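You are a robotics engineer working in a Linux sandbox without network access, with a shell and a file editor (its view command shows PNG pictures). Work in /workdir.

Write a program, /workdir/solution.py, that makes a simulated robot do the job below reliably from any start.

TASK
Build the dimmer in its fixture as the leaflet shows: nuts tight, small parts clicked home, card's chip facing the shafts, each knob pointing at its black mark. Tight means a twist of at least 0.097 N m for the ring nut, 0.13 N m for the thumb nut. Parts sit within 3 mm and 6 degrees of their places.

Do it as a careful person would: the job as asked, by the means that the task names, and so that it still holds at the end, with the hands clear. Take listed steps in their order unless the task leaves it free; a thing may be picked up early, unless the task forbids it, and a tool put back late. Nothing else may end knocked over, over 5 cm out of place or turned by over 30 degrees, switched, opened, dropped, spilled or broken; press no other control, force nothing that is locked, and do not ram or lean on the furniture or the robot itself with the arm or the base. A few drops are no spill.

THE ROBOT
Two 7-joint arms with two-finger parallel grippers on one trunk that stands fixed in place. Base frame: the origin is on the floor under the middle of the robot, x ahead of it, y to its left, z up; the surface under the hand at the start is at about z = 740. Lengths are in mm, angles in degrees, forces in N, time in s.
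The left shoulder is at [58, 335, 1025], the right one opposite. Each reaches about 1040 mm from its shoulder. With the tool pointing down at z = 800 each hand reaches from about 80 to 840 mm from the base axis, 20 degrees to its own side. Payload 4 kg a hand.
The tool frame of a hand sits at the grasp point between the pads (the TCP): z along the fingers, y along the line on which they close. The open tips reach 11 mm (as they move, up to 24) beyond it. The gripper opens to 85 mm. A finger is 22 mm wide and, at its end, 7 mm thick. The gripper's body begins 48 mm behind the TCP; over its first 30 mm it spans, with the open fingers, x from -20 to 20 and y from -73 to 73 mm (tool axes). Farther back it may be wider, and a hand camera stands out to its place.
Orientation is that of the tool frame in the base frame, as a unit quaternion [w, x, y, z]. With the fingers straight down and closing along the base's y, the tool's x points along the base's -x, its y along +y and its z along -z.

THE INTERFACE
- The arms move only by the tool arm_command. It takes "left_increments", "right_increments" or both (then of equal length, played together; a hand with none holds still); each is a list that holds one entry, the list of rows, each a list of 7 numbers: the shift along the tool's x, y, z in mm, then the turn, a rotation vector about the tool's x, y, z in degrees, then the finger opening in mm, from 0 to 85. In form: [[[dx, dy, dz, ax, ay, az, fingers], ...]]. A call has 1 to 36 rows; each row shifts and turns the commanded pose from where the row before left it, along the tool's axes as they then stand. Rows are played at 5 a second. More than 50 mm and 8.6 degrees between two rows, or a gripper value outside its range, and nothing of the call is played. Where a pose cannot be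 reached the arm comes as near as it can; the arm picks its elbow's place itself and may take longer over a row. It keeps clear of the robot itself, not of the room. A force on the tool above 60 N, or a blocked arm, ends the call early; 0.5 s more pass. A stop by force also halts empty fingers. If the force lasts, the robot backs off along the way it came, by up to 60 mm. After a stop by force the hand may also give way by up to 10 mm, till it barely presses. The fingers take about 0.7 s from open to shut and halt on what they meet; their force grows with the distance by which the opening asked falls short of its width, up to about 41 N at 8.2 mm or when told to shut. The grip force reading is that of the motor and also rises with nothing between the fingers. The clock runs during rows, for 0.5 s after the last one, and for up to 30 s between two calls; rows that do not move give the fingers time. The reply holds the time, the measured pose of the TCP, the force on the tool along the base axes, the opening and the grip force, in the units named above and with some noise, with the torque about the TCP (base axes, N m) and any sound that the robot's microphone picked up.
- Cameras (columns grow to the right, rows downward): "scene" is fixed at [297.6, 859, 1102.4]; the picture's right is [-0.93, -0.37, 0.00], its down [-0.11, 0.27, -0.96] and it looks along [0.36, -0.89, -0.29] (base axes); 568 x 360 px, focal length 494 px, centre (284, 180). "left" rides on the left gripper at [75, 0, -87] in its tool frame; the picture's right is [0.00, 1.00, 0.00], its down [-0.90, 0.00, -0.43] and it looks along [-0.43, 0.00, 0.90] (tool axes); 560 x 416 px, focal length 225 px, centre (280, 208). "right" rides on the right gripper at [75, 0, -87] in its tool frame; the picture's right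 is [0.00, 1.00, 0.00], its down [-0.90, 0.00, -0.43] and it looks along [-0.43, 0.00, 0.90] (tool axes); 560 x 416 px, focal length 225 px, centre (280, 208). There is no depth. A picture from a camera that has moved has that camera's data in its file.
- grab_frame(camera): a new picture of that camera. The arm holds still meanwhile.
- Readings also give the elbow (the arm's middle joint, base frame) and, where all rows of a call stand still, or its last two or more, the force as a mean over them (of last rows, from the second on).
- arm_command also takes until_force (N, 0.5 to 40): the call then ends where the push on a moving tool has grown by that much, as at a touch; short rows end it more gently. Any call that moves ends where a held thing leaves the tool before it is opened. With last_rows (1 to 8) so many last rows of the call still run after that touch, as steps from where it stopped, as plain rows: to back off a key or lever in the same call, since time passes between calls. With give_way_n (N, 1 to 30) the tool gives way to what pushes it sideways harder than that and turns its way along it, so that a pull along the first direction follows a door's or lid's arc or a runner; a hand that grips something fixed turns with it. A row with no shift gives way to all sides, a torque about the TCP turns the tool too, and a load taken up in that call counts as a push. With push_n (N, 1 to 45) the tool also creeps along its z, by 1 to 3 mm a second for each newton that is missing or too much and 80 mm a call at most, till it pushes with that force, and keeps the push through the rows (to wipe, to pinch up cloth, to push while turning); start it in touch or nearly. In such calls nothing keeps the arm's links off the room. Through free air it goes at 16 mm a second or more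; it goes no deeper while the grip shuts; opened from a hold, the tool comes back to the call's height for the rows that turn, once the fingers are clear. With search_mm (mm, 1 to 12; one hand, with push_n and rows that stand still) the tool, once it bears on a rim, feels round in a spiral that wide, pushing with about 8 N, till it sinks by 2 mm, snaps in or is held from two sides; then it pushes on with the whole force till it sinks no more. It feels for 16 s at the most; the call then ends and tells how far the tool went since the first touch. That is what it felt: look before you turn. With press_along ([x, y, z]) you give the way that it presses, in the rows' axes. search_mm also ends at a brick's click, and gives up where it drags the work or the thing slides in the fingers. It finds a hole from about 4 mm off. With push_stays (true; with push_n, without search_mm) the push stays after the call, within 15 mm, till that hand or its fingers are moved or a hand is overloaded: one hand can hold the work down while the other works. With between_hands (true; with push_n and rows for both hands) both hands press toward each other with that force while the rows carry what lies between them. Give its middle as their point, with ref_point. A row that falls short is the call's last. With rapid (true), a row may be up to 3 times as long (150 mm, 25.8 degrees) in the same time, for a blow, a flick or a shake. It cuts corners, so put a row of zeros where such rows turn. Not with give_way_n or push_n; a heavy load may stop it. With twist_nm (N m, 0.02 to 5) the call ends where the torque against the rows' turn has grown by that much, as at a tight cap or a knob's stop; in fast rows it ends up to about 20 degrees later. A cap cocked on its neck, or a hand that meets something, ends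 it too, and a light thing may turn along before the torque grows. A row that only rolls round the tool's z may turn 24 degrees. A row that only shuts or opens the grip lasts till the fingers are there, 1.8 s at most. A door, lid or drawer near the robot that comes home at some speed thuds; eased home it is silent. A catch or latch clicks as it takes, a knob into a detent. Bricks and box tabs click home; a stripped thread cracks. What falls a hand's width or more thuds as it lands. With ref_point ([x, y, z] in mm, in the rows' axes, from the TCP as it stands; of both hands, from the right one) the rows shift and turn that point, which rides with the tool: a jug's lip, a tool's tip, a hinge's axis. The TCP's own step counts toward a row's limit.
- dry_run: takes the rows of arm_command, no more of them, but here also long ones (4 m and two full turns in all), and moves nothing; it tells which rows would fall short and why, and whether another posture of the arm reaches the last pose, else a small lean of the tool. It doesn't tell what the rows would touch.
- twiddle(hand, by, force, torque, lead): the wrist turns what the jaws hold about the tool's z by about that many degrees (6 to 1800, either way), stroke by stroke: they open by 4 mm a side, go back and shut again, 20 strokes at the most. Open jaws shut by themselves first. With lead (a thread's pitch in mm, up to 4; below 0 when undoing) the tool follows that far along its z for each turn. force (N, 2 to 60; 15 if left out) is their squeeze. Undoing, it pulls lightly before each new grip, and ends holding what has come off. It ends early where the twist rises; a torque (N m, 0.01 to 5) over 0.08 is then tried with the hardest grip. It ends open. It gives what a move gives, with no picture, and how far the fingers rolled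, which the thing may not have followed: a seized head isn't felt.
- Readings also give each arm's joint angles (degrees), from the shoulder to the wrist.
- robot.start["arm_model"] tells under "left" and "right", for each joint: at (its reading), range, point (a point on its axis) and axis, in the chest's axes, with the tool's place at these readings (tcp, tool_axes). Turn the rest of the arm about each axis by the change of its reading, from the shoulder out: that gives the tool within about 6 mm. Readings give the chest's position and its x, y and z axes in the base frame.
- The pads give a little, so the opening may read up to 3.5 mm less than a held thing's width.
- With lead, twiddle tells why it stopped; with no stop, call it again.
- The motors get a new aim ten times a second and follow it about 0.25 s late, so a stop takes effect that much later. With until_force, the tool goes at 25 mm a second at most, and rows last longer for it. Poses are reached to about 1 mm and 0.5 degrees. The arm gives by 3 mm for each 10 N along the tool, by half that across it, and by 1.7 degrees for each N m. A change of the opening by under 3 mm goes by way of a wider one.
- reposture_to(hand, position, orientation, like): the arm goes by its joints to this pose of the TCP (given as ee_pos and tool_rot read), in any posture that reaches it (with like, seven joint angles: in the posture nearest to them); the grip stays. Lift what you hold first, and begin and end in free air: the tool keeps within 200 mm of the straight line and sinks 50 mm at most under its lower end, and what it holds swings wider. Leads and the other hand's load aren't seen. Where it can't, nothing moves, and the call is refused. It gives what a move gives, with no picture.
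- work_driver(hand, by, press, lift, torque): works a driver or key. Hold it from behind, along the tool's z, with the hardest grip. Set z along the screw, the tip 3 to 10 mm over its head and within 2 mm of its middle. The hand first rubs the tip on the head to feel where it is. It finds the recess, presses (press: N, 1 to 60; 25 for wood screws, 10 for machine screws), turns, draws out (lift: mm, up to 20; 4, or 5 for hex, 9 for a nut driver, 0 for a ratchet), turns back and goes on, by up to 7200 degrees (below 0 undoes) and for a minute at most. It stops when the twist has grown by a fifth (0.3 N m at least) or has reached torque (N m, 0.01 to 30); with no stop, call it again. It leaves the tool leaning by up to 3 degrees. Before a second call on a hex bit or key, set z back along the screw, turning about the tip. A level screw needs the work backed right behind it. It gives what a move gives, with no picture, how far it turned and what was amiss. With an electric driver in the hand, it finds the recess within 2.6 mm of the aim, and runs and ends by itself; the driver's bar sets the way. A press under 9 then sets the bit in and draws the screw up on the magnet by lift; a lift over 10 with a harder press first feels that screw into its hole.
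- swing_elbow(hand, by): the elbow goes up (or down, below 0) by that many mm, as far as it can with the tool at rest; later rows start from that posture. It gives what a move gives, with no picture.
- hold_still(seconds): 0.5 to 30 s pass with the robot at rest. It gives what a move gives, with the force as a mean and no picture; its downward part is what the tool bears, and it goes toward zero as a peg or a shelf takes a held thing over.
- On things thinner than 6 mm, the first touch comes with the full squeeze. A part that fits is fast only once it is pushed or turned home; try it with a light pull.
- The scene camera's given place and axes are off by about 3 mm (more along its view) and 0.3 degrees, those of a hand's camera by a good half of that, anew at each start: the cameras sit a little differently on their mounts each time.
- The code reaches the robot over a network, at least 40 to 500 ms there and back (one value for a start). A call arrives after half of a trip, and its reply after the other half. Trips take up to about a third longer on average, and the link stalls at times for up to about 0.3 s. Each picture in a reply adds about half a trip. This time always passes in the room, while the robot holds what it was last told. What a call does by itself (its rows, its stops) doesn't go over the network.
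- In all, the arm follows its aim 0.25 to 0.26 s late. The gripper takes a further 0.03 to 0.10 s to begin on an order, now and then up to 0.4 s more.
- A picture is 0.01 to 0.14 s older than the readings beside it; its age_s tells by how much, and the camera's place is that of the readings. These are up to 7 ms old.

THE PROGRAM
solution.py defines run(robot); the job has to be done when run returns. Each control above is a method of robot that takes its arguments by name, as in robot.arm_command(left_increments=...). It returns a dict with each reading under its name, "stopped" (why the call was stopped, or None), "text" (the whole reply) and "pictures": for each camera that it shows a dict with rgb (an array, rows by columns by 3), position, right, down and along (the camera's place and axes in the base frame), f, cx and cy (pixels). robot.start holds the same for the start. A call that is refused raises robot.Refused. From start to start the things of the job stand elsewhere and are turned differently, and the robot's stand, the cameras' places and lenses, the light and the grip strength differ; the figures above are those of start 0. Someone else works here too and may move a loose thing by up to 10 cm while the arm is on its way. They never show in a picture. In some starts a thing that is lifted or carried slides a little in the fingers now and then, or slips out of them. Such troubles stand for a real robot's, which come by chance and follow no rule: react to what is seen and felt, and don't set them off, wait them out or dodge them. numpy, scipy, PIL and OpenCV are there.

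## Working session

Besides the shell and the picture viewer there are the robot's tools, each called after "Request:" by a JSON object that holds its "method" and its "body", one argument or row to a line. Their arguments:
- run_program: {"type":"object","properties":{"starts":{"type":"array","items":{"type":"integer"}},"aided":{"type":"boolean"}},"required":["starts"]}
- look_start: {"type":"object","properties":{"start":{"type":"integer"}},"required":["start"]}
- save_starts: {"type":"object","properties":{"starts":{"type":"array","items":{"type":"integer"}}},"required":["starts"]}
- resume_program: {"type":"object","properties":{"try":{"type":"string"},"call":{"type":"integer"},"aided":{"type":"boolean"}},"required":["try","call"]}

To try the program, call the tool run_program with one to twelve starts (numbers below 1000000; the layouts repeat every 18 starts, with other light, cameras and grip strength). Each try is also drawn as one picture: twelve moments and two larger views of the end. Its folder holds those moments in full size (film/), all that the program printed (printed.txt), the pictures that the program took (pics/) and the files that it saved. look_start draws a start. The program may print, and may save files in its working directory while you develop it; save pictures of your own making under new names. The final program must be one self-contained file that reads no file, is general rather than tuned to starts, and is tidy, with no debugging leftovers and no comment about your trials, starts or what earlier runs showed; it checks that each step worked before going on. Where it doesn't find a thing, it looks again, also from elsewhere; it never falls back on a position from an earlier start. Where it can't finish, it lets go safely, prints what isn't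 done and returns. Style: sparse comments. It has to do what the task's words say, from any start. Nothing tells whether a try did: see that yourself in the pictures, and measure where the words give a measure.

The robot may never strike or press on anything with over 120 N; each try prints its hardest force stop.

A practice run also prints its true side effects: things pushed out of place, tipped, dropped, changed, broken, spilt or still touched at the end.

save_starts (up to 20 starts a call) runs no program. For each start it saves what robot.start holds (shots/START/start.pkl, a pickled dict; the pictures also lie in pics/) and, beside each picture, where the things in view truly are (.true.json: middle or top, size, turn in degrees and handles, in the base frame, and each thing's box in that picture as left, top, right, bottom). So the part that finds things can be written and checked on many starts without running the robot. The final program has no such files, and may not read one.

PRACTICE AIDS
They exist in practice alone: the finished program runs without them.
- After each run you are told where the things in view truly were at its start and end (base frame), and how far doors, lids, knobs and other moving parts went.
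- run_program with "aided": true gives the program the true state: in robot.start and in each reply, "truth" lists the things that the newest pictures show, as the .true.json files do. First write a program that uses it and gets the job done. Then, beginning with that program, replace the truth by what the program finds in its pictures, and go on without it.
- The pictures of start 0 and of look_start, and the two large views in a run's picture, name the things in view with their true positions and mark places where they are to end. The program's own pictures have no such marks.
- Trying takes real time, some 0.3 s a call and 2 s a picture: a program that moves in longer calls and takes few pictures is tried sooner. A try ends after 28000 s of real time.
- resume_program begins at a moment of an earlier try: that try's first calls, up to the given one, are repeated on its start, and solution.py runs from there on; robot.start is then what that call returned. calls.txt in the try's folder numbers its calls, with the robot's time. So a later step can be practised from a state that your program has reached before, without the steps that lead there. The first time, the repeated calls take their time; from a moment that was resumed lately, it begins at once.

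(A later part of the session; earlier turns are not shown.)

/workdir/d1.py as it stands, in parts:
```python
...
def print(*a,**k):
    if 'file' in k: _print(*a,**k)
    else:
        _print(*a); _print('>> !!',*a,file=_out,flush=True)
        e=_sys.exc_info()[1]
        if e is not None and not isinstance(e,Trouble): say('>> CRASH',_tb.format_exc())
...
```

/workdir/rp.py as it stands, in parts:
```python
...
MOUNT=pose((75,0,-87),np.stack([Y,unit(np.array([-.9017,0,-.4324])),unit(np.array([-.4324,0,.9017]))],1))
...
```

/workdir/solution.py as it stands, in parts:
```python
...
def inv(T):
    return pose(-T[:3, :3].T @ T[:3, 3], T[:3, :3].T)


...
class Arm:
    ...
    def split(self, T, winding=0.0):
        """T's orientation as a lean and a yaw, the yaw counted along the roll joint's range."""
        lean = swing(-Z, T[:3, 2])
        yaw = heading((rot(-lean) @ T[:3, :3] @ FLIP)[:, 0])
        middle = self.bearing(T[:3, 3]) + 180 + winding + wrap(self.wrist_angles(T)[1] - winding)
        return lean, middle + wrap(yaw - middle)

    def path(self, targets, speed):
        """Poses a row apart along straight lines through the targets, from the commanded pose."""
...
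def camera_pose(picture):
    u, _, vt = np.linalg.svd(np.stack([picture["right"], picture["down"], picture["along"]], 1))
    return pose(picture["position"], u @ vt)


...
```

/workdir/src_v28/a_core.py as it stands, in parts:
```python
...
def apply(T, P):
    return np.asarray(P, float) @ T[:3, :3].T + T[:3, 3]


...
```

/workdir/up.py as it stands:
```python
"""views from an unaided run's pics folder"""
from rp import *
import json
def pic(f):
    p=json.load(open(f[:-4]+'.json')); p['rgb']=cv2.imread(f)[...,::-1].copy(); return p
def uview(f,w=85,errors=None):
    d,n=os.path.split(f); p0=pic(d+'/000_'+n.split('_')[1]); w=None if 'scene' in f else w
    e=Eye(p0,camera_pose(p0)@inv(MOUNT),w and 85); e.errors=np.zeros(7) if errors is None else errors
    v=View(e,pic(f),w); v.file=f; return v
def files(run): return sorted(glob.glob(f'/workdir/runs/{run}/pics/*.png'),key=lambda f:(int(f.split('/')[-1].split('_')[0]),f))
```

Request:
{"method": "run_program", "body": {
  "starts": [1014,1015,1016,1017,1018,1019,1020,1021,1022,1023,1024,1025]
}}

```text
start 1014: the program ran to its end; ended at 2313 s after 532 calls; force stops 0; side effects: none; picture: runs/043_start1014/film.png
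truly, at the start (base frame, mm): dimmer board middle [839.0, 82.0, 764.0], turned -57.0 degrees; dimmer cover middle [816.0, -150.0, 755.0], turned 83.0 degrees; blue relay middle [612.0, -238.0, 749.0], turned 59.0 degrees; red driver card middle [714.0, -285.0, 753.0], turned -90.0 degrees; ceramic fuse middle [714.0, -375.0, 755.0], turned -90.0 degrees; ring nut middle [537.0, 151.0, 744.0], turned -79.0 degrees; red knob middle [616.0, 182.0, 749.0], turned -56.0 degrees; red lamp lens middle [575.0, -80.0, 749.0], turned 165.0 degrees; ring nut middle [726.0, 250.0, 744.0], turned -123.0 degrees; yellow knob middle [761.0, 303.0, 749.0], turned 142.0 degrees; yellow lamp lens middle [832.0, -304.0, 749.0], turned 162.0 degrees; ring nut middle [732.0, 211.0, 744.0], turned -115.0 degrees; green knob middle [691.0, 142.0, 749.0], turned -154.0 degrees; green lamp lens middle [571.0, -285.0, 749.0], turned 45.0 degrees; ring nut middle [586.0, 14.0, 744.0], turned 160.0 degrees; blue knob middle [739.0, 133.0, 749.0], turned 1.0 degrees
truly, at the end (base frame, mm): dimmer board middle [690.0, -60.0, 785.0], turned -90.0 degrees; dimmer cover middle [690.0, -59.0, 769.0], turned -90.0 degrees; ring nut middle [680.0, -40.0, 789.0], turned -94.0 degrees; red knob middle [680.0, 0.0, 804.0], turned -91.0 degrees; red lamp lens middle [708.0, 1.0, 787.0], turned 165.0 degrees; ring nut middle [679.0, -120.0, 789.0], turned -139.0 degrees; yellow knob middle [680.0, -40.0, 804.0], turned -91.0 degrees; yellow lamp lens middle [708.0, -39.0, 787.0], turned 161.0 degrees; green knob middle [680.0, -80.0, 804.0], turned -90.0 degrees; green lamp lens middle [708.0, -79.0, 787.0], turned 45.0 degrees; blue knob middle [679.0, -120.0, 804.0], turned -90.0 degrees;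 blue lamp lens middle [708.0, -119.0, 787.0], turned -144.0 degrees; thumb nut middle [690.0, -160.0, 790.0], turned -15.0 degrees; thumb nut middle [690.0, 40.0, 790.0], turned -85.0 degrees; lead box middle [615.0, -575.0, 760.0], turned -2.0 degrees; blue lid middle [705.0, 485.0, 757.0], turned -90.0 degrees
cover: the cover slipped in the fingers or out of them

start 1015: the program ran to its end; ended at 2126 s after 469 calls; force stops 0; side effects: none; picture: runs/043_start1015/film.png
truly, at the start (base frame, mm): dimmer board middle [811.0, 154.0, 764.0], turned -46.0 degrees; dimmer cover middle [772.0, -162.0, 755.0], turned -89.0 degrees; blue relay middle [553.0, -69.0, 749.0], turned 37.0 degrees; red driver card middle [664.0, -185.0, 753.0], turned -90.0 degrees; ceramic fuse middle [664.0, -275.0, 755.0], turned -90.0 degrees; ring nut middle [608.0, 364.0, 744.0], turned 42.0 degrees; red knob middle [676.0, 282.0, 749.0], turned -54.0 degrees; red lamp lens middle [530.0, -252.0, 749.0], turned -13.0 degrees; ring nut middle [474.0, 223.0, 744.0], turned -116.0 degrees; yellow knob middle [751.0, 361.0, 749.0], turned 32.0 degrees; yellow lamp lens middle [856.0, -105.0, 749.0], turned 107.0 degrees; ring nut middle [592.0, 300.0, 744.0], turned -56.0 degrees; green knob middle [675.0, 219.0, 749.0], turned -70.0 degrees; green lamp lens middle [492.0, -186.0, 749.0], turned -179.0 degrees; ring nut middle [575.0, 228.0, 744.0], turned 119.0 degrees; blue knob middle [779.0, 290.0, 749.0], turned -128.0 degrees
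truly, at the end (base frame, mm): dimmer cover middle [640.0, 39.0, 769.0], turned -90.0 degrees; red knob middle [630.0, 100.0, 804.0], turned -90.0 degrees; red lamp lens middle [658.0, 99.0, 787.0], turned -11.0 degrees; ring nut middle [630.0, 60.0, 789.0], turned -132.0 degrees; yellow knob middle [630.0, 60.0, 804.0], turned -90.0 degrees; yellow lamp lens middle [658.0, 59.0, 787.0], turned 107.0 degrees; ring nut middle [630.0, 20.0, 789.0], turned -72.0 degrees; green knob middle [630.0, 20.0, 804.0], turned -90.0 degrees; green lamp lens middle [658.0, 19.0, 787.0], turned -180.0 degrees; ring nut middle [630.0, 100.0, 789.0], turned 102.0 degrees; blue knob middle [630.0, -20.0, 804.0], turned -90.0 degrees; blue lamp lens middle [657.0, -21.0, 787.0], turned -133.0 degrees; thumb nut middle [640.0, -60.0, 790.0], turned -78.0 degrees; thumb nut middle [640.0, 140.0, 790.0], turned -141.0 degrees; lead box middle [565.0, -475.0, 760.0], turned -2.0 degrees; blue lid middle [655.0, 585.0, 757.0], turned -90.0 degrees

start 1016: the program ran to its end; ended at 2874 s after 750 calls; force stops 0; side effects: none; picture: runs/043_start1016/film.png
truly, at the start (base frame, mm): dimmer board middle [822.0, 297.0, 764.0], turned -100.0 degrees; dimmer cover middle [797.0, 49.0, 755.0], turned -86.0 degrees; blue relay middle [488.0, 36.0, 749.0], turned 67.0 degrees; red driver card middle [664.0, -185.0, 753.0], turned -90.0 degrees; ceramic fuse middle [665.0, -275.0, 755.0], turned -90.0 degrees; ring nut middle [504.0, 317.0, 744.0], turned -129.0 degrees; red knob middle [723.0, 275.0, 749.0], turned 113.0 degrees; red lamp lens middle [545.0, -106.0, 749.0], turned -14.0 degrees; ring nut middle [653.0, 254.0, 744.0], turned -101.0 degrees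; yellow knob middle [677.0, 385.0, 749.0], turned -26.0 degrees; yellow lamp lens middle [563.0, 2.0, 749.0], turned 30.0 degrees; ring nut middle [580.0, 256.0, 744.0], turned -78.0 degrees; green knob middle [724.0, 155.0, 749.0], turned -167.0 degrees; green lamp lens middle [498.0, -61.0, 749.0], turned 92.0 degrees; ring nut middle [491.0, 124.0, 744.0], turned -142.0 degrees; blue knob middle [743.0, 363.0, 749.0], turned -131.0 degrees
truly, at the end (base frame, mm): dimmer board middle [640.0, 40.0, 785.0], turned -90.0 degrees; dimmer cover middle [640.0, 40.0, 769.0], turned -90.0 degrees; ring nut middle [630.0, -20.0, 789.0], turned -138.0 degrees; red knob middle [723.0, 275.0, 749.0], turned 113.0 degrees; red lamp lens middle [658.0, 100.0, 787.0], turned -14.0 degrees; ring nut middle [630.0, 60.0, 789.0], turned -121.0 degrees; yellow knob middle [677.0, 385.0, 749.0], turned -26.0 degrees; yellow lamp lens middle [658.0, 60.0, 787.0], turned 31.0 degrees; ring nut middle [630.0, 20.0, 789.0], turned -93.0 degrees; green knob middle [724.0, 155.0, 749.0], turned -167.0 degrees; green lamp lens middle [658.0, 20.0, 792.0], turned 2.0 degrees; ring nut middle [630.0, 100.0, 789.0], turned -158.0 degrees; blue knob middle [743.0, 363.0, 749.0], turned -131.0 degrees; blue lamp lens middle [556.0, -36.0, 749.0], turned -65.0 degrees; thumb nut middle [640.0, 140.0, 790.0], turned 159.0 degrees; thumb nut middle [640.0, -60.0, 790.0], turned 169.0 degrees
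green lens: the fingers closed to 0.0 mm on the green lens
green lens: the green lens did not go into its place
green lens: the green lens did not go into its place
green lens: the green lens did not go into its place
green lens: the green lens slipped in the fingers or out of them
green lens: the green lens did not go into its place
green lens: the green lens did not go into its place
green lens: the green lens did not click home
gave up on the green lens; not done: green lens, blue lens, red knob, yellow knob, green knob, blue knob

start 1017: the program ran to its end; ended at 2218 s after 473 calls; force stops 0; side effects: none; picture: runs/043_start1017/film.png
truly, at the start (base frame, mm): dimmer board middle [784.0, 286.0, 764.0], turned 37.0 degrees; dimmer cover middle [756.0, 56.0, 755.0], turned -72.0 degrees; blue relay middle [427.0, -27.0, 749.0], turned 80.0 degrees; red driver card middle [614.0, -235.0, 753.0], turned -90.0 degrees; ceramic fuse middle [614.0, -325.0, 755.0], turned -90.0 degrees; ring nut middle [482.0, 321.0, 744.0], turned 43.0 degrees; red knob middle [622.0, 185.0, 749.0], turned 19.0 degrees; red lamp lens middle [575.0, -322.0, 753.0], turned 65.0 degrees; ring nut middle [538.0, 208.0, 744.0], turned -118.0 degrees; yellow knob middle [664.0, 329.0, 749.0], turned -83.0 degrees; yellow lamp lens middle [673.0, -159.0, 749.0], turned 107.0 degrees; ring nut middle [556.0, 302.0, 744.0], turned -167.0 degrees; green knob middle [560.0, 162.0, 749.0], turned -154.0 degrees; green lamp lens middle [460.0, 6.0, 749.0], turned -56.0 degrees; ring nut middle [512.0, 145.0, 744.0], turned -34.0 degrees; blue knob middle [498.0, 252.0, 749.0], turned -107.0 degrees
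truly, at the end (base frame, mm): dimmer cover middle [590.0, -10.0, 769.0], turned -90.0 degrees; ring nut middle [580.0, -70.0, 789.0], turned 25.0 degrees; red knob middle [580.0, 50.0, 804.0], turned -91.0 degrees; red lamp lens middle [608.0, 50.0, 787.0], turned 95.0 degrees; ring nut middle [580.0, 10.0, 789.0], turned -129.0 degrees; yellow knob middle [580.0, 10.0, 804.0], turned -91.0 degrees; yellow lamp lens middle [608.0, 10.0, 787.0], turned 108.0 degrees; ring nut middle [580.0, -30.0, 789.0], turned 150.0 degrees; green knob middle [580.0, -30.0, 804.0], turned -92.0 degrees; green lamp lens middle [608.0, -30.0, 787.0], turned -58.0 degrees; ring nut middle [580.0, 50.0, 789.0], turned -47.0 degrees; blue knob middle [580.0, -70.0, 804.0], turned -91.0 degrees; blue lamp lens middle [608.0, -70.0, 787.0], turned 67.0 degrees; thumb nut middle [590.0, -110.0, 790.0], turned -14.0 degrees; thumb nut middle [590.0, 90.0, 790.0], turned 126.0 degrees; lead box middle [515.0, -525.0, 760.0], turned -2.0 degrees

start 1018: the program ran to its end; ended at 2010 s after 467 calls; force stops 0; side effects: none; picture: runs/043_start1018/film.png
truly, at the start (base frame, mm): dimmer board middle [773.0, 160.0, 764.0], turned 53.0 degrees; dimmer cover middle [778.0, -176.0, 755.0], turned 87.0 degrees; blue relay middle [534.0, -299.0, 749.0], turned -127.0 degrees; red driver card middle [664.0, -285.0, 753.0], turned -90.0 degrees; ceramic fuse middle [665.0, -375.0, 755.0], turned -90.0 degrees; ring nut middle [479.0, 229.0, 744.0], turned 109.0 degrees; red knob middle [601.0, 122.0, 749.0], turned -62.0 degrees; red lamp lens middle [512.0, -366.0, 749.0], turned 10.0 degrees; ring nut middle [532.0, 121.0, 744.0], turned -86.0 degrees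; yellow knob middle [569.0, 192.0, 749.0], turned -134.0 degrees; yellow lamp lens middle [494.0, -115.0, 749.0], turned -93.0 degrees; ring nut middle [474.0, 80.0, 744.0], turned -35.0 degrees; green knob middle [675.0, 156.0, 749.0], turned 10.0 degrees; green lamp lens middle [511.0, -10.0, 749.0], turned 96.0 degrees; ring nut middle [553.0, 6.0, 744.0], turned -43.0 degrees; blue knob middle [669.0, 245.0, 749.0], turned -74.0 degrees
truly, at the end (base frame, mm): dimmer board middle [640.0, -60.0, 785.0], turned -90.0 degrees; dimmer cover middle [641.0, -60.0, 769.0], turned -90.0 degrees; ring nut middle [630.0, -120.0, 789.0], turned 95.0 degrees; red knob middle [630.0, 0.0, 804.0], turned -90.0 degrees; red lamp lens middle [659.0, 0.0, 787.0], turned 11.0 degrees; yellow knob middle [630.0, -40.0, 804.0], turned -90.0 degrees; green knob middle [630.0, -80.0, 804.0], turned -90.0 degrees; green lamp lens middle [659.0, -80.0, 787.0], turned 99.0 degrees; ring nut middle [630.0, 0.0, 789.0], turned -55.0 degrees; blue knob middle [630.0, -120.0, 804.0], turned -90.0 degrees; blue lamp lens middle [659.0, -120.0, 787.0], turned 45.0 degrees; thumb nut middle [640.0, -160.0, 790.0], turned -124.0 degrees; thumb nut middle [640.0, 40.0, 790.0], turned -120.0 degrees; lead box middle [565.0, -575.0, 760.0], turned -2.0 degrees; blue lid middle [655.0, 485.0, 757.0], turned -90.0 degrees; potentiometer box middle [555.0, -670.0, 765.0], turned 3.0 degrees

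start 1019: the program ran to its end; ended at 2119 s after 482 calls; force stops 0; side effects: none; picture: runs/043_start1019/film.png
truly, at the start (base frame, mm): dimmer board middle [829.0, 248.0, 764.0], turned -81.0 degrees; dimmer cover middle [836.0, 18.0, 755.0], turned -99.0 degrees; blue relay middle [843.0, -165.0, 749.0], turned -30.0 degrees; red driver card middle [714.0, -185.0, 753.0], turned -90.0 degrees; ceramic fuse middle [714.0, -275.0, 755.0], turned -90.0 degrees; ring nut middle [632.0, 396.0, 744.0], turned 105.0 degrees; red knob middle [657.0, 236.0, 749.0], turned -36.0 degrees; red lamp lens middle [896.0, -202.0, 749.0], turned 64.0 degrees; ring nut middle [543.0, 272.0, 744.0], turned 62.0 degrees; yellow knob middle [742.0, 293.0, 749.0], turned -49.0 degrees; yellow lamp lens middle [543.0, -78.0, 749.0], turned -89.0 degrees; ring nut middle [573.0, 201.0, 744.0], turned 20.0 degrees; green knob middle [753.0, 242.0, 749.0], turned 51.0 degrees; green lamp lens middle [570.0, 169.0, 749.0], turned 86.0 degrees; ring nut middle [560.0, 135.0, 744.0], turned -121.0 degrees; blue knob middle [625.0, 282.0, 749.0], turned 105.0 degrees
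truly, at the end (base frame, mm): dimmer board middle [690.0, 40.0, 785.0], turned -90.0 degrees; dimmer cover middle [690.0, 40.0, 769.0], turned -90.0 degrees; ring nut middle [680.0, -20.0, 789.0], turned 92.0 degrees; red knob middle [680.0, 100.0, 804.0], turned -91.0 degrees; red lamp lens middle [708.0, 100.0, 787.0], turned 64.0 degrees; ring nut middle [680.0, 20.0, 789.0], turned 51.0 degrees; yellow knob middle [680.0, 60.0, 804.0], turned -91.0 degrees; yellow lamp lens middle [708.0, 60.0, 787.0], turned -89.0 degrees; ring nut middle [680.0, 60.0, 789.0], turned 12.0 degrees; green knob middle [680.0, 20.0, 804.0], turned -90.0 degrees; green lamp lens middle [708.0, 20.0, 787.0], turned 86.0 degrees; ring nut middle [680.0, 100.0, 789.0], turned -133.0 degrees; blue knob middle [680.0, -20.0, 804.0], turned -90.0 degrees; blue lamp lens middle [708.0, -20.0, 787.0], turned 117.0 degrees; thumb nut middle [690.0, 140.0, 790.0], turned 132.0 degrees; thumb nut middle [690.0, -60.0, 790.0], turned 69.0 degrees

start 1020: the program ran to its end; ended at 2091 s after 441 calls; force stops 0; side effects: none; picture: runs/043_start1020/film.png
truly, at the start (base frame, mm): dimmer board middle [742.0, 260.0, 764.0], turned -90.0 degrees; dimmer cover middle [725.0, -58.0, 755.0], turned -105.0 degrees; blue relay middle [466.0, -266.0, 749.0], turned -36.0 degrees; red driver card middle [614.0, -185.0, 753.0], turned -90.0 degrees; ceramic fuse middle [615.0, -275.0, 755.0], turned -90.0 degrees; ring nut middle [594.0, 382.0, 744.0], turned -144.0 degrees; red knob middle [656.0, 254.0, 749.0], turned 162.0 degrees; red lamp lens middle [520.0, -282.0, 749.0], turned 134.0 degrees; ring nut middle [597.0, 274.0, 744.0], turned -61.0 degrees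; yellow knob middle [731.0, 398.0, 749.0], turned 144.0 degrees; yellow lamp lens middle [673.0, -232.0, 749.0], turned -4.0 degrees; ring nut middle [568.0, 325.0, 744.0], turned -76.0 degrees; green knob middle [751.0, 117.0, 749.0], turned -156.0 degrees; green lamp lens middle [516.0, 121.0, 749.0], turned 128.0 degrees; ring nut middle [445.0, 123.0, 744.0], turned 101.0 degrees; blue knob middle [641.0, 339.0, 749.0], turned -132.0 degrees
truly, at the end (base frame, mm): dimmer cover middle [591.0, 40.0, 769.0], turned -90.0 degrees; red knob middle [580.0, 100.0, 804.0], turned -90.0 degrees; red lamp lens middle [609.0, 100.0, 787.0], turned 119.0 degrees; ring nut middle [580.0, 60.0, 789.0], turned -126.0 degrees; yellow knob middle [580.0, 60.0, 804.0], turned -90.0 degrees; yellow lamp lens middle [609.0, 60.0, 787.0], turned -5.0 degrees; green knob middle [580.0, 20.0, 804.0], turned -90.0 degrees; green lamp lens middle [609.0, 20.0, 787.0], turned 127.0 degrees; ring nut middle [580.0, 100.0, 789.0], turned 90.0 degrees; blue knob middle [580.0, -20.0, 804.0], turned -90.0 degrees; blue lamp lens middle [609.0, -20.0, 787.0], turned 4.0 degrees; thumb nut middle [590.0, -60.0, 790.0], turned 137.0 degrees; thumb nut middle [590.0, 140.0, 790.0], turned -175.0 degrees; lead box middle [515.0, -475.0, 760.0], turned -2.0 degrees; blue lid middle [605.0, 585.0, 757.0], turned -90.0 degrees; potentiometer box middle [505.0, -570.0, 765.0], turned 3.0 degrees

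start 1021: the program ran to its end; ended at 2248 s after 520 calls; force stops 0; side effects: none; picture: runs/043_start1021/film.png
truly, at the start (base frame, mm): dimmer board middle [825.0, 303.0, 764.0], turned 75.0 degrees; dimmer cover middle [647.0, 79.0, 755.0], turned 99.0 degrees; blue relay middle [454.0, -256.0, 749.0], turned 120.0 degrees; red driver card middle [564.0, -185.0, 753.0], turned -90.0 degrees; ceramic fuse middle [565.0, -275.0, 755.0], turned -90.0 degrees; ring nut middle [616.0, 349.0, 744.0], turned -126.0 degrees; red knob middle [639.0, 276.0, 749.0], turned -175.0 degrees; red lamp lens middle [515.0, -252.0, 753.0], turned 116.0 degrees; ring nut middle [563.0, 286.0, 744.0], turned 127.0 degrees; yellow knob middle [679.0, 330.0, 749.0], turned 166.0 degrees; yellow lamp lens middle [419.0, -350.0, 749.0], turned -61.0 degrees; ring nut middle [462.0, 203.0, 744.0], turned 70.0 degrees; green knob middle [621.0, 224.0, 749.0], turned 91.0 degrees; green lamp lens middle [449.0, -78.0, 749.0], turned -12.0 degrees; ring nut middle [404.0, 72.0, 744.0], turned 65.0 degrees; blue knob middle [435.0, 311.0, 749.0], turned 10.0 degrees
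truly, at the end (base frame, mm): dimmer cover middle [539.0, 40.0, 769.0], turned -90.0 degrees; red knob middle [529.0, 100.0, 804.0], turned -90.0 degrees; red lamp lens middle [557.0, 100.0, 787.0], turned 115.0 degrees; ring nut middle [529.0, 60.0, 789.0], turned 113.0 degrees; yellow knob middle [529.0, 60.0, 804.0], turned -91.0 degrees; yellow lamp lens middle [557.0, 60.0, 787.0], turned -67.0 degrees; ring nut middle [529.0, 100.0, 789.0], turned 56.0 degrees; green knob middle [529.0, 20.0, 804.0], turned -91.0 degrees; green lamp lens middle [557.0, 20.0, 787.0], turned -13.0 degrees; blue knob middle [529.0, -20.0, 804.0], turned -89.0 degrees; blue lamp lens middle [557.0, -20.0, 787.0], turned 10.0 degrees; thumb nut middle [540.0, -60.0, 790.0], turned 151.0 degrees; thumb nut middle [540.0, 140.0, 790.0], turned -146.0 degrees; lead box middle [465.0, -475.0, 760.0], turned -2.0 degrees; potentiometer box middle [455.0, -570.0, 765.0], turned 3.0 degrees; blue lid middle [555.0, 585.0, 757.0], turned -90.0 degrees
ring nut of the yellow channel: the fingers closed to 0.0 mm on the ring nut
red knob: the red knob slipped in the fingers or out of them

start 1022: the program ran to its end; ended at 2204 s after 483 calls; force stops 0; side effects: none; picture: runs/043_start1022/film.png
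truly, at the start (base frame, mm): dimmer board middle [824.0, 348.0, 764.0], turned 170.0 degrees; dimmer cover middle [744.0, 88.0, 755.0], turned 103.0 degrees; blue relay middle [569.0, -181.0, 749.0], turned 141.0 degrees; red driver card middle [664.0, -185.0, 753.0], turned -90.0 degrees; ceramic fuse middle [664.0, -275.0, 755.0], turned -90.0 degrees; ring nut middle [576.0, 304.0, 744.0], turned -173.0 degrees; red knob middle [772.0, 258.0, 749.0], turned -95.0 degrees; red lamp lens middle [489.0, 4.0, 749.0], turned 147.0 degrees; ring nut middle [538.0, 333.0, 744.0], turned -100.0 degrees; yellow knob middle [736.0, 427.0, 749.0], turned 73.0 degrees; yellow lamp lens middle [775.0, -97.0, 749.0], turned -116.0 degrees; ring nut middle [543.0, 187.0, 744.0], turned -44.0 degrees; green knob middle [670.0, 277.0, 749.0], turned 25.0 degrees; green lamp lens middle [625.0, -303.0, 753.0], turned 119.0 degrees; ring nut middle [608.0, 228.0, 744.0], turned -105.0 degrees; blue knob middle [679.0, 327.0, 749.0], turned -89.0 degrees
truly, at the end (base frame, mm): dimmer cover middle [641.0, 41.0, 769.0], turned -90.0 degrees; red knob middle [630.0, 100.0, 804.0], turned -90.0 degrees; red lamp lens middle [659.0, 101.0, 787.0], turned 147.0 degrees; yellow knob middle [630.0, 60.0, 804.0], turned -90.0 degrees; yellow lamp lens middle [659.0, 61.0, 787.0], turned -116.0 degrees; ring nut middle [630.0, 100.0, 789.0], turned -56.0 degrees; green knob middle [630.0, 20.0, 804.0], turned -90.0 degrees; green lamp lens middle [659.0, 21.0, 787.0], turned 120.0 degrees; ring nut middle [630.0, 60.0, 789.0], turned -117.0 degrees; blue knob middle [630.0, -20.0, 804.0], turned -90.0 degrees; blue lamp lens middle [659.0, -19.0, 787.0], turned -148.0 degrees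; thumb nut middle [640.0, -60.0, 790.0], turned -110.0 degrees; thumb nut middle [640.0, 140.0, 790.0], turned 124.0 degrees; lead box middle [565.0, -475.0, 760.0], turned -2.0 degrees; blue lid middle [655.0, 585.0, 757.0], turned -90.0 degrees; potentiometer box middle [555.0, -570.0, 765.0], turned 3.0 degrees

start 1023: the program ran to its end; ended at 2100 s after 518 calls; force stops 0; side effects: none; picture: runs/043_start1023/film.png
truly, at the start (base frame, mm): dimmer board middle [750.0, 64.0, 764.0], turned 67.0 degrees; dimmer cover middle [726.0, -211.0, 755.0], turned 113.0 degrees; blue relay middle [445.0, -128.0, 749.0], turned -39.0 degrees; red driver card middle [614.0, -335.0, 753.0], turned -90.0 degrees; ceramic fuse middle [614.0, -425.0, 755.0], turned -90.0 degrees; ring nut middle [589.0, 249.0, 744.0], turned -53.0 degrees; red knob middle [588.0, 115.0, 749.0], turned -88.0 degrees; red lamp lens middle [433.0, -193.0, 749.0], turned -100.0 degrees; ring nut middle [658.0, 194.0, 744.0], turned -43.0 degrees; yellow knob middle [544.0, 178.0, 749.0], turned 141.0 degrees; yellow lamp lens middle [468.0, -90.0, 749.0], turned 151.0 degrees; ring nut middle [511.0, 87.0, 744.0], turned 43.0 degrees; green knob middle [588.0, 60.0, 749.0], turned -35.0 degrees; green lamp lens middle [432.0, -431.0, 749.0], turned 105.0 degrees; ring nut middle [420.0, 89.0, 744.0], turned 114.0 degrees; blue knob middle [596.0, 180.0, 749.0], turned -127.0 degrees
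truly, at the end (base frame, mm): dimmer board middle [590.0, -110.0, 785.0], turned -90.0 degrees; dimmer cover middle [590.0, -110.0, 769.0], turned -90.0 degrees; ring nut middle [580.0, -170.0, 789.0], turned -74.0 degrees; red knob middle [580.0, -50.0, 804.0], turned -90.0 degrees; yellow knob middle [580.0, -90.0, 804.0], turned -90.0 degrees; green knob middle [580.0, -130.0, 804.0], turned -90.0 degrees; green lamp lens middle [608.0, -130.0, 787.0], turned 105.0 degrees; ring nut middle [580.0, -90.0, 789.0], turned 103.0 degrees; blue knob middle [580.0, -170.0, 804.0], turned -91.0 degrees; blue lamp lens middle [609.0, -170.0, 787.0], turned -104.0 degrees; thumb nut middle [590.0, -211.0, 790.0], turned -37.0 degrees; lead box middle [515.0, -625.0, 760.0], turned -2.0 degrees; blue lid middle [605.0, 435.0, 757.0], turned -90.0 degrees; potentiometer box middle [505.0, -720.0, 765.0], turned 3.0 degrees; nut box middle [665.0, -630.0, 756.0], turned 4.0 degrees; knob box middle [660.0, -720.0, 762.0], turned -5.0 degrees
ring nut of the red channel: the fingers closed to 0.0 mm on the ring nut

start 1024: the program ran to its end; ended at 2003 s after 462 calls; force stops 0; side effects: none; picture: runs/043_start1024/film.png
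truly, at the start (base frame, mm): dimmer board middle [721.0, 233.0, 764.0], turned -104.0 degrees; dimmer cover middle [727.0, -65.0, 755.0], turned -92.0 degrees; blue relay middle [722.0, -247.0, 749.0], turned 88.0 degrees; red driver card middle [614.0, -285.0, 753.0], turned -90.0 degrees; ceramic fuse middle [614.0, -375.0, 755.0], turned -90.0 degrees; ring nut middle [457.0, 308.0, 744.0], turned 177.0 degrees; red knob middle [631.0, 145.0, 749.0], turned 165.0 degrees; red lamp lens middle [456.0, -276.0, 749.0], turned -93.0 degrees; ring nut middle [603.0, 275.0, 744.0], turned 48.0 degrees; yellow knob middle [559.0, 265.0, 749.0], turned -1.0 degrees; yellow lamp lens middle [763.0, -232.0, 749.0], turned -16.0 degrees; ring nut middle [430.0, 122.0, 744.0], turned 71.0 degrees; green knob middle [585.0, 149.0, 749.0], turned 12.0 degrees; green lamp lens middle [538.0, -469.0, 749.0], turned 16.0 degrees; ring nut middle [499.0, 41.0, 744.0], turned 0.0 degrees; blue knob middle [583.0, 196.0, 749.0], turned -95.0 degrees
truly, at the end (base frame, mm): dimmer cover middle [590.0, -61.0, 769.0], turned -90.0 degrees; red knob middle [579.0, -1.0, 804.0], turned -91.0 degrees; red lamp lens middle [608.0, -1.0, 787.0], turned -92.0 degrees; ring nut middle [579.0, -81.0, 789.0], turned 34.0 degrees; yellow knob middle [579.0, -41.0, 804.0], turned -89.0 degrees; yellow lamp lens middle [608.0, -41.0, 787.0], turned -17.0 degrees; ring nut middle [579.0, -41.0, 789.0], turned 55.0 degrees; green knob middle [579.0, -81.0, 804.0], turned -90.0 degrees; green lamp lens middle [608.0, -81.0, 787.0], turned 15.0 degrees; blue knob middle [579.0, -121.0, 804.0], turned -91.0 degrees; blue lamp lens middle [608.0, -121.0, 787.0], turned 81.0 degrees; thumb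 nut middle [590.0, 40.0, 790.0], turned 25.0 degrees; thumb nut middle [590.0, -160.0, 790.0], turned 127.0 degrees; lead box middle [515.0, -575.0, 760.0], turned -2.0 degrees; blue lid middle [605.0, 485.0, 757.0], turned -90.0 degrees; potentiometer box middle [505.0, -670.0, 765.0], turned 3.0 degrees

start 1025: the program ran to its end; ended at 2263 s after 508 calls; force stops 0; side effects: none; picture: runs/043_start1025/film.png
truly, at the start (base frame, mm): dimmer board middle [519.0, 44.0, 764.0], turned -80.0 degrees; dimmer cover middle [732.0, 90.0, 755.0], turned 87.0 degrees; blue relay middle [498.0, -79.0, 749.0], turned 27.0 degrees; red driver card middle [664.0, -185.0, 753.0], turned -90.0 degrees; ceramic fuse middle [664.0, -275.0, 755.0], turned -90.0 degrees; ring nut middle [583.0, 401.0, 744.0], turned 74.0 degrees; red knob middle [686.0, 304.0, 749.0], turned -63.0 degrees; red lamp lens middle [820.0, -159.0, 749.0], turned 24.0 degrees; ring nut middle [595.0, 315.0, 744.0], turned 136.0 degrees; yellow knob middle [758.0, 390.0, 749.0], turned -76.0 degrees; yellow lamp lens middle [817.0, -275.0, 749.0], turned 29.0 degrees; ring nut middle [512.0, 258.0, 744.0], turned -117.0 degrees; green knob middle [712.0, 241.0, 749.0], turned 130.0 degrees; green lamp lens middle [829.0, 11.0, 749.0], turned 115.0 degrees; ring nut middle [536.0, 166.0, 744.0], turned -105.0 degrees; blue knob middle [562.0, 363.0, 749.0], turned 18.0 degrees
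truly, at the end (base frame, mm): dimmer cover middle [640.0, 40.0, 769.0], turned -90.0 degrees; red knob middle [630.0, 100.0, 804.0], turned -89.0 degrees; red lamp lens middle [657.0, 100.0, 787.0], turned 25.0 degrees; yellow knob middle [630.0, 60.0, 804.0], turned -90.0 degrees; yellow lamp lens middle [658.0, 60.0, 787.0], turned 28.0 degrees; ring nut middle [630.0, 60.0, 789.0], turned -134.0 degrees; green knob middle [630.0, 20.0, 804.0], turned -89.0 degrees; green lamp lens middle [658.0, 20.0, 787.0], turned 117.0 degrees; ring nut middle [630.0, 100.0, 789.0], turned -121.0 degrees; blue knob middle [630.0, -20.0, 804.0], turned -89.0 degrees; blue lamp lens middle [658.0, -20.0, 787.0], turned 67.0 degrees; thumb nut middle [640.0, 140.0, 790.0], turned -112.0 degrees; thumb nut middle [640.0, -60.0, 790.0], turned 12.0 degrees; lead box middle [565.0, -475.0, 760.0], turned -2.0 degrees; blue lid middle [655.0, 585.0, 757.0], turned -90.0 degrees; potentiometer box middle [555.0, -570.0, 765.0], turned 3.0 degrees
red knob: the red knob points another way than it did
```

```bash
cd /workdir; cp solution.py solution_v28.py; cat runs/043_start1016/printed.txt; ls runs/043_start1016 runs/043_start1016/film; head -3 runs/043_start1016/calls.txt | cut -c1-200; python - <<'EOF'
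from up import *
fs=files('043_start1016')
s=''
for f in fs:
    n=int(os.path.basename(f).split('_')[0])
    if n>335:
        p=pic(f); C=camera_pose(p); T=C@inv(MOUNT); s+=f"{os.path.basename(f)[:5]}{T[:3,3].round().astype(int).tolist()} ".replace(', ',',')
print(s)
EOF
```

```text
green lens: the fingers closed to 0.0 mm on the green lens
green lens: the green lens did not go into its place
green lens: the green lens did not go into its place
green lens: the green lens did not go into its place
green lens: the green lens slipped in the fingers or out of them
green lens: the green lens did not go into its place
green lens: the green lens did not go into its place
green lens: the green lens did not click home
gave up on the green lens; not done: green lens, blue lens, red knob, yellow knob, green knob, blue knob
runs/043_start1016:
calls.txt
film
film.png
pics
printed.txt
solution.py

runs/043_start1016/film:
00_0s.png
01_76s.png
02_113s.png
03_188s.png
04_269s.png
05_558s.png
06_893s.png
07_1376s.png
08_1619s.png
09_2018s.png
10_2367s.png
11_2874s.png
1 7.1 s arm_command
2 15.0 s arm_command
3 19.7 s arm_command
357_l[502,319,819] 366_l[629,-19,847] 397_l[546,-106,822] 405_l[659,101,826] 410_l[660,102,853] 412_l[563,-6,822] 419_l[658,61,825] 425_l[658,61,855] 429_r[498,-62,819] 438_l[591,258,902] 439_r[590,-175,900] 441_l[690,255,891] 442_r[690,-175,891] 445_r[498,-138,820] 447_r[475,-149,832] 449_r[480,-118,831] 451_r[499,-161,830] 453_r[498,-144,822] 455_r[474,-147,829] 457_r[480,-118,831] 459_r[499,-162,830] 461_r[497,-136,821] 463_r[474,-147,831] 465_r[481,-119,831] 468_r[500,-162,831] 477_r[659,22,825] 484_r[659,21,827] 493_r[659,22,827] 509_l[591,257,900] 510_r[592,-174,901] 512_l[689,256,892] 513_r[691,-174,890] 516_r[519,44,822] 518_r[501,27,831] 520_r[498,54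,831] 522_r[527,19,830] 531_r[660,21,824] 538_r[660,21,825] 546_r[660,20,826] 563_l[590,257,899] 564_r[590,-175,901] 566_l[689,255,891] 567_r[690,-175,890] 570_l[521,79,820] 572_l[498,92,831] 574_l[523,105,832] 576_l[501,64,832] 585_l[659,22,826] 594_l[658,21,828] 603_l[657,22,828] 616_l[592,256,899] 617_r[590,-175,902] 619_l[690,256,890] 620_r[691,-175,889] 624_r[518,37,821] 626_r[498,24,830] 628_r[497,52,830] 630_r[527,17,831] 639_r[660,21,826] 653_l[589,255,900] 654_r[591,-175,899] 656_l[690,255,891] 657_r[692,-174,890] 660_r[521,38,821] 662_r[501,25,832] 664_r[499,53,831] 666_r[528,16,832] 668_r[521,32,821] 670_r[501,25,830] 673_r[500,52,831] 675_r[528,16,831] 677_r[520,40,820] 679_r[500,26,832] 681_r[500,54,831] 683_r[527,17,831] 692_r[660,22,826] 700_r[658,21,827] 708_r[659,20,828] 724_l[589,255,900] 725_r[591,-173,899] 727_l[690,255,891] 728_r[691,-175,890] 731_r[522,60,821] 733_r[503,47,832] 735_r[501,73,831] 737_r[530,39,831] 745_r[659,21,826] 754_r[659,21,825] 761_r[659,19,825] 775_l[590,256,901] 776_r[590,-174,901] 778_l[690,257,890] 779_r[690,-175,892] 782_r[522,38,820] 784_r[502,24,831] 786_r[499,54,831] 788_r[530,16,831] 796_r[659,21,826] 811_r[659,21,864] 
```

View /workdir/runs/043_start1016/film.png

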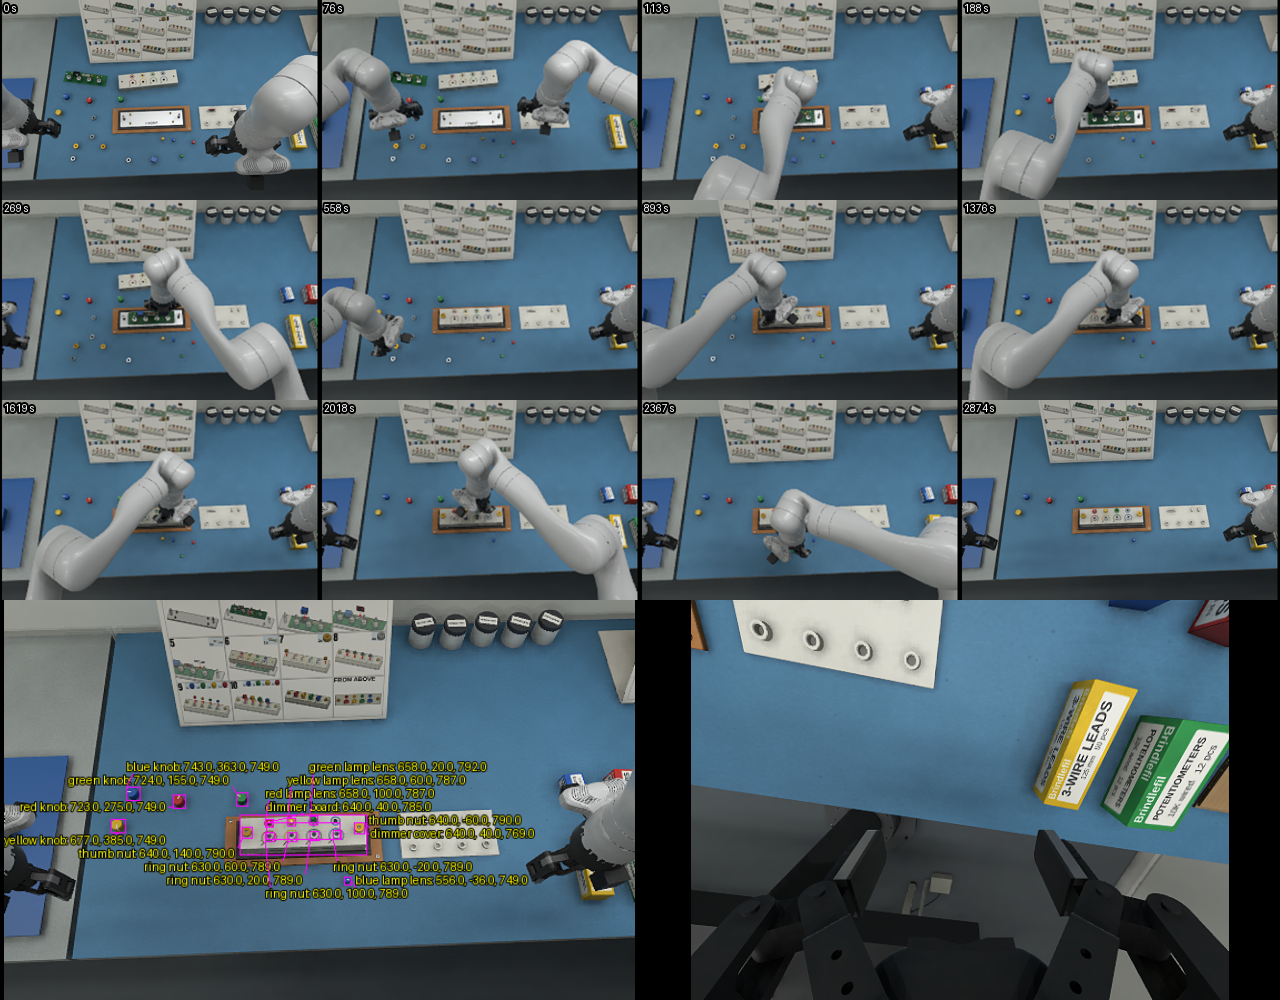

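```bash
cd /workdir && python - <<'EOF'
from up import *
R='runs/043_start1016/pics/'
L=[('429_right',(498,-61)),('445_right',(498,-140)),('447_right',(498,-140)),('449_right',(498,-140)),('451_right',(498,-140)),('516_right',(520,40)),('518_right',(520,40)),('520_right',(520,40)),('522_right',(520,40)),('419_left',None),('477_right',None),('811_right',(658,20,792))]
out=[]
for n,at in L:
    p=pic(R+n+'.png'); C=camera_pose(p)
    P=apply(C@inv(MOUNT),Z*22) if at is None else np.array([*at,749.][:3],float)
    q=apply(inv(C),P); u=int(p['cx']+p['f']*q[0]/q[2]); w=int(p['cy']+p['f']*q[1]/q[2])
    im=cv2.copyMakeBorder(p['rgb'],30,30,30,30,0)[w:w+60,u:u+60]
    im=cv2.resize(im,None,fx=4,fy=4,interpolation=cv2.INTER_CUBIC); cv2.putText(im,n,(3,14),0,.5,(255,255,0)); out.append(im)
cv2.imwrite('v/a.png',np.vstack([np.hstack(out[:6]),np.hstack(out[6:])])[...,::-1])
EOF
grep -n "LENS\|gloss" src/e_find.py src/c_vision.py; sed -n '/^def silhouette/,/^def judge/p' src/e_find.py
```

```text
src/e_find.py:193:def gloss(view, T):
src/e_find.py:235:    if kind.shape is LENS and gloss(view, thing.pose) < 45 or kind is relay_kind and shows_pins(view, thing.pose):
src/e_find.py:255:            heights = [10 if other.kind is tray_kind and kind.shape is LENS else 4 for other in others]
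def silhouette(view, kind, T, bench_around=False):
    """The share of the part's colours on its face, less that just outside its outline; None if too little shows."""
    corners = view.project(apply(T, kind.shape.skin))
    low, high = np.floor(corners.min(0) - 6).astype(int), np.ceil(corners.max(0) + 7).astype(int)
    if (low < -6).any() or (high > view.size + 6).any():
        return None
    low, high = np.maximum(low, 0), np.minimum(high, view.size)
    window = np.s_[low[1]:high[1], low[0]:high[0]]
    labels = view.labels[window]

    def paint(solids):
        mask = np.zeros(labels.shape, np.uint8)
        for P in solids:
            u = np.rint(8 * (view.project(apply(T, P)) - low)).astype(np.int32)
            cv2.fillConvexPoly(mask, cv2.convexHull(u), 1, shift=3)
        return mask

    whole, upright = paint(kind.shape.solids), T[2, 2] > 0.9
    face = paint(kind.face.solids) if kind.face and upright else whole
    inside = cv2.erode(face, None) > paint([bore(kind)] if kind.bore and upright else [])
    band = cv2.dilate(whole, None, iterations=3) > cv2.dilate(whole, None)
    clear, own = labels != LABEL["hidden"], lookalike(view, kind, window)
    if (inside & clear).sum() <= 0.7 * inside.sum() or not (band & clear).any():
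        return None
    ground = (labels[band & clear] == LABEL["bench"]).mean() if bench_around else 1
    return (own[inside & clear].mean() - own[band & clear].mean()) * min(0.6 + ground, 1)


def bore(kind):
    return kind.bore * around(ROUND) + Z * kind.shape.bounds[1][2]


def hull(pixels):
    """The middle and the area of the pixels' convex hull."""
    m = cv2.moments(cv2.convexHull(pixels.astype(np.float32)))
    return np.array([m["m10"], m["m01"]]) / (m["m00"] + 1e-9), m["m00"]


def blobs(mask):
    mask = cv2.morphologyEx(mask.astype(np.uint8), cv2.MORPH_OPEN, np.ones((2, 2), np.uint8))
    contours = cv2.findContours(mask, cv2.RETR_LIST, cv2.CHAIN_APPROX_SIMPLE)[0]
    return [hull(contour - 0.5) for contour in contours if cv2.contourArea(contour, True) < -2]


def on_bench(p, middle):
    return abs(p[0] - middle[0]) < 400 and abs(p[1] - middle[1]) < 560


def small_guesses(kind, view, middle, others):
    """Poses at which a blob of the part's colour, or a nut's dark hole, has about the right size."""
    signs = [(shape.skin, coloured(view.labels, kind.colours)) for shape in (kind.shape, kind.face) if shape]
    if kind.bore:
        signs.append((bore(kind), view.holes))
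    low = [thing for thing in others if thing.kind in (fixture_kind, tray_kind)]
    for P, mask in signs:
        for pixel, area in blobs(mask):
            p = view.meets(pixel, middle[2] + P[:, 2].mean())
            if on_bench(p, middle):
                T = flat(*p[:2], floor_under(p, middle[2], low))
                centre, expected = hull(view.project(apply(T, P)))
                if 0.35 * expected < area < 1.8 * expected:
                    yield shifted(T, p - view.meets(centre, p[2]))


def hole_light(view, kind, T):
    """The brightness of the middle of a part's top, as a share of that around it."""
    top = Z * kind.shape.skin[:, 2].max()
    middle, rim = (view.colour(apply(T, top + r * around(np.arange(0, 360, 30)))).sum(1) for r in (1.0, 5.6))
    return middle.mean() / (np.median(rim) + 1)


def pointer(view, T):
    """The heading of the white line on a knob's top, and how clearly it stands out."""
    radii, across = np.arange(2.0, 7.6, 0.5), np.arange(-2.5, 2.6, 0.25)
    angles = np.arange(0, 360, 4)
    white = view.colour(apply(T, Z * 18.3 + radii[:, None, None] * around(angles))).min(2)
    ground, along = np.median(white), np.percentile(white, 35, axis=0)
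    angle, aside = angles[white.mean(0).argmax()], 0.0
    for _ in range(3):
        out, side = around([angle, angle + 90])
        P = Z * 18.3 + radii[:, None, None] * out + (across + aside)[:, None] * side
        strip = view.colour(apply(T, P)).min(2) - ground
        weight = np.maximum(strip - 0.4 * strip.max(1, keepdims=True), 1e-3)
        trust = np.minimum(weight.max(1), np.median(weight.max(1))) ** 2
        slope, aside = np.polyfit(radii, aside + (weight * across).sum(1) / weight.sum(1), 1, w=trust)
        angle += np.degrees(slope)
    return heading(T[:3, :3] @ around(angle)), (along.max() - ground) / (along.max() + 1)


def gloss(view, T):
    """How brightly the lights are mirrored in a lens's dome."""
    P = grid(4.6, 0.4)
    white = view.colour(apply(T, Z * 16.5 + P[np.linalg.norm(P, axis=1) < 4.6])).min(1)
    return np.percentile(white, 96) - np.percentile(white, 30)


def shows_pins(view, T):
    return view.glints[view.pixels(apply(T, grid(13, 1) + Z * 13))].sum() > 5


def marks_seen(view, kind, T):
    """For each of the part's marks that faces the camera, whether it shows."""
    found = []
    for points, colours in kind.marks:
        pixels = view.pixels(apply(T, points), [(kind.shape, T)])
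        found += list(coloured(view.labels[pixels], colours) if colours else view.glints[pixels])
    return found


def in_holder(view, thing):
    """Whether the card or the fuse is in its place on the tray; there the fuse shows more by edges than by colour."""
    share = silhouette(view, thing.kind, thing.pose) or 0
    return share + support(*thing, [view])[0] > 0.6 if thing.kind is fuse_kind else share > 0.3


def sighting(kind, view, T, table, others):
    """The part near T in this view, scored by outline, edges and marks."""
    if kind.period:
        thing = settle_on(Thing(kind, T), [view], others, 1.5, 90)
    else:
        T = fit(kind.shape, T, [view], (20, 20, 0, 0, 0, 0), (2, 1.5, 1.5), others=others)
        thing = Thing(kind, T, support(kind.shape, T, [view], others)[0])
    thing.score = (silhouette(view, kind, thing.pose, T[2, 3] < table + 1) or 0) * min(0.3 + thing.score, 1)
    if (hole_light(view, kind, thing.pose) < 0.6) != (kind in NUTS):
        thing.score *= 0.4
    if kind.shape in (KNOB, RELAY):
        angle, clearly = pointer(view, thing.pose)
        if (clearly > 0.2) != (kind.shape is KNOB):
            thing.score *= 0.6
        if kind.shape is KNOB:
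            thing.pose = flat(*thing.at, angle)
    if kind.shape is LENS and gloss(view, thing.pose) < 45 or kind is relay_kind and shows_pins(view, thing.pose):
        thing.score *= 0.69
    return thing


def distinct(things, least, gap=12):
    kept = []
    for thing in sorted(things, key=lambda thing: -thing.score):
        if thing.score > least and all(apart(thing.ground, other.ground) > gap for other in kept):
            kept.append(thing)
    return kept


def find_small(views, middle, others, near=lambda p: True):
    """The small parts that stand upright in these views, the surest first; near tells which places count."""
    found = []
    for kind, view in itertools.product(SMALL, views):
        for T in small_guesses(kind, view, middle, others):
            if not near(T[:3, 3]):
                continue
            heights = [10 if other.kind is tray_kind and kind.shape is LENS else 4 for other in others]
            free = all(clearance(apply(T, [Z * height]), [other]) > 3 for height, other in zip(heights, others))
            in_sight = view.shows(apply(T, [Z * kind.shape.bounds[1][2]]), others)[0]
            if free and in_sight and (silhouette(view, kind, T) or 0) > 0.3:
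                thing = sighting(kind, view, T, middle[2], others)
                agree = [silhouette(second, kind, thing.pose) for second in views if second is not view
                         and second.shows(thing.skin, others).mean() > 0.8]
                agree = [share for share in agree if share is not None]
                thing.score *= np.clip(0.6 + np.mean(agree), 0.6, 1) if agree else 0.95
                found.append(thing)
    return distinct(found, 0.45)


def fallen_guesses(kind, view, middle, others, near):
    """For each blob of the part's colour and each way to lie, the pose that fills the blob best."""
    levels = {middle[2], *[T[2, 3] + z + hz for shape, T in others for _, _, z, hx, _, hz in shape.boxes if hx > 20]}
    for pixel, area in blobs(lookalike(view, kind)):
        for level in sorted(levels, reverse=True):
            p = view.meets(pixel, level + 4)
            if floor_under(p, middle[2], others) >= level:
                break
        for fall, rest in enumerate(kind.rests if near(p) else ()):
            found = []
            for yaw in range(0, 360, 20 if kind.period or abs(rest[2, 2]) < 0.9 else 360):
                T = flat(*p[:2], level, yaw) @ rest
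                centre, expected = hull(view.project(apply(T, kind.shape.skin)))
                if not 0.25 * expected < area < 2.5 * expected:
                    break
                T = shifted(T, p - view.meets(centre, p[2]))
                found.append(Thing(kind, T, silhouette(view, kind, T) or 0, fall))
            best = max(found, key=lambda thing: thing.score, default=None)
            if best and best.score > 0.3:
                yield best
                yield Thing(kind, turned(best.ground, [180])[0] @ rest, best.score, fall)


def judge(thing, views, others):
```

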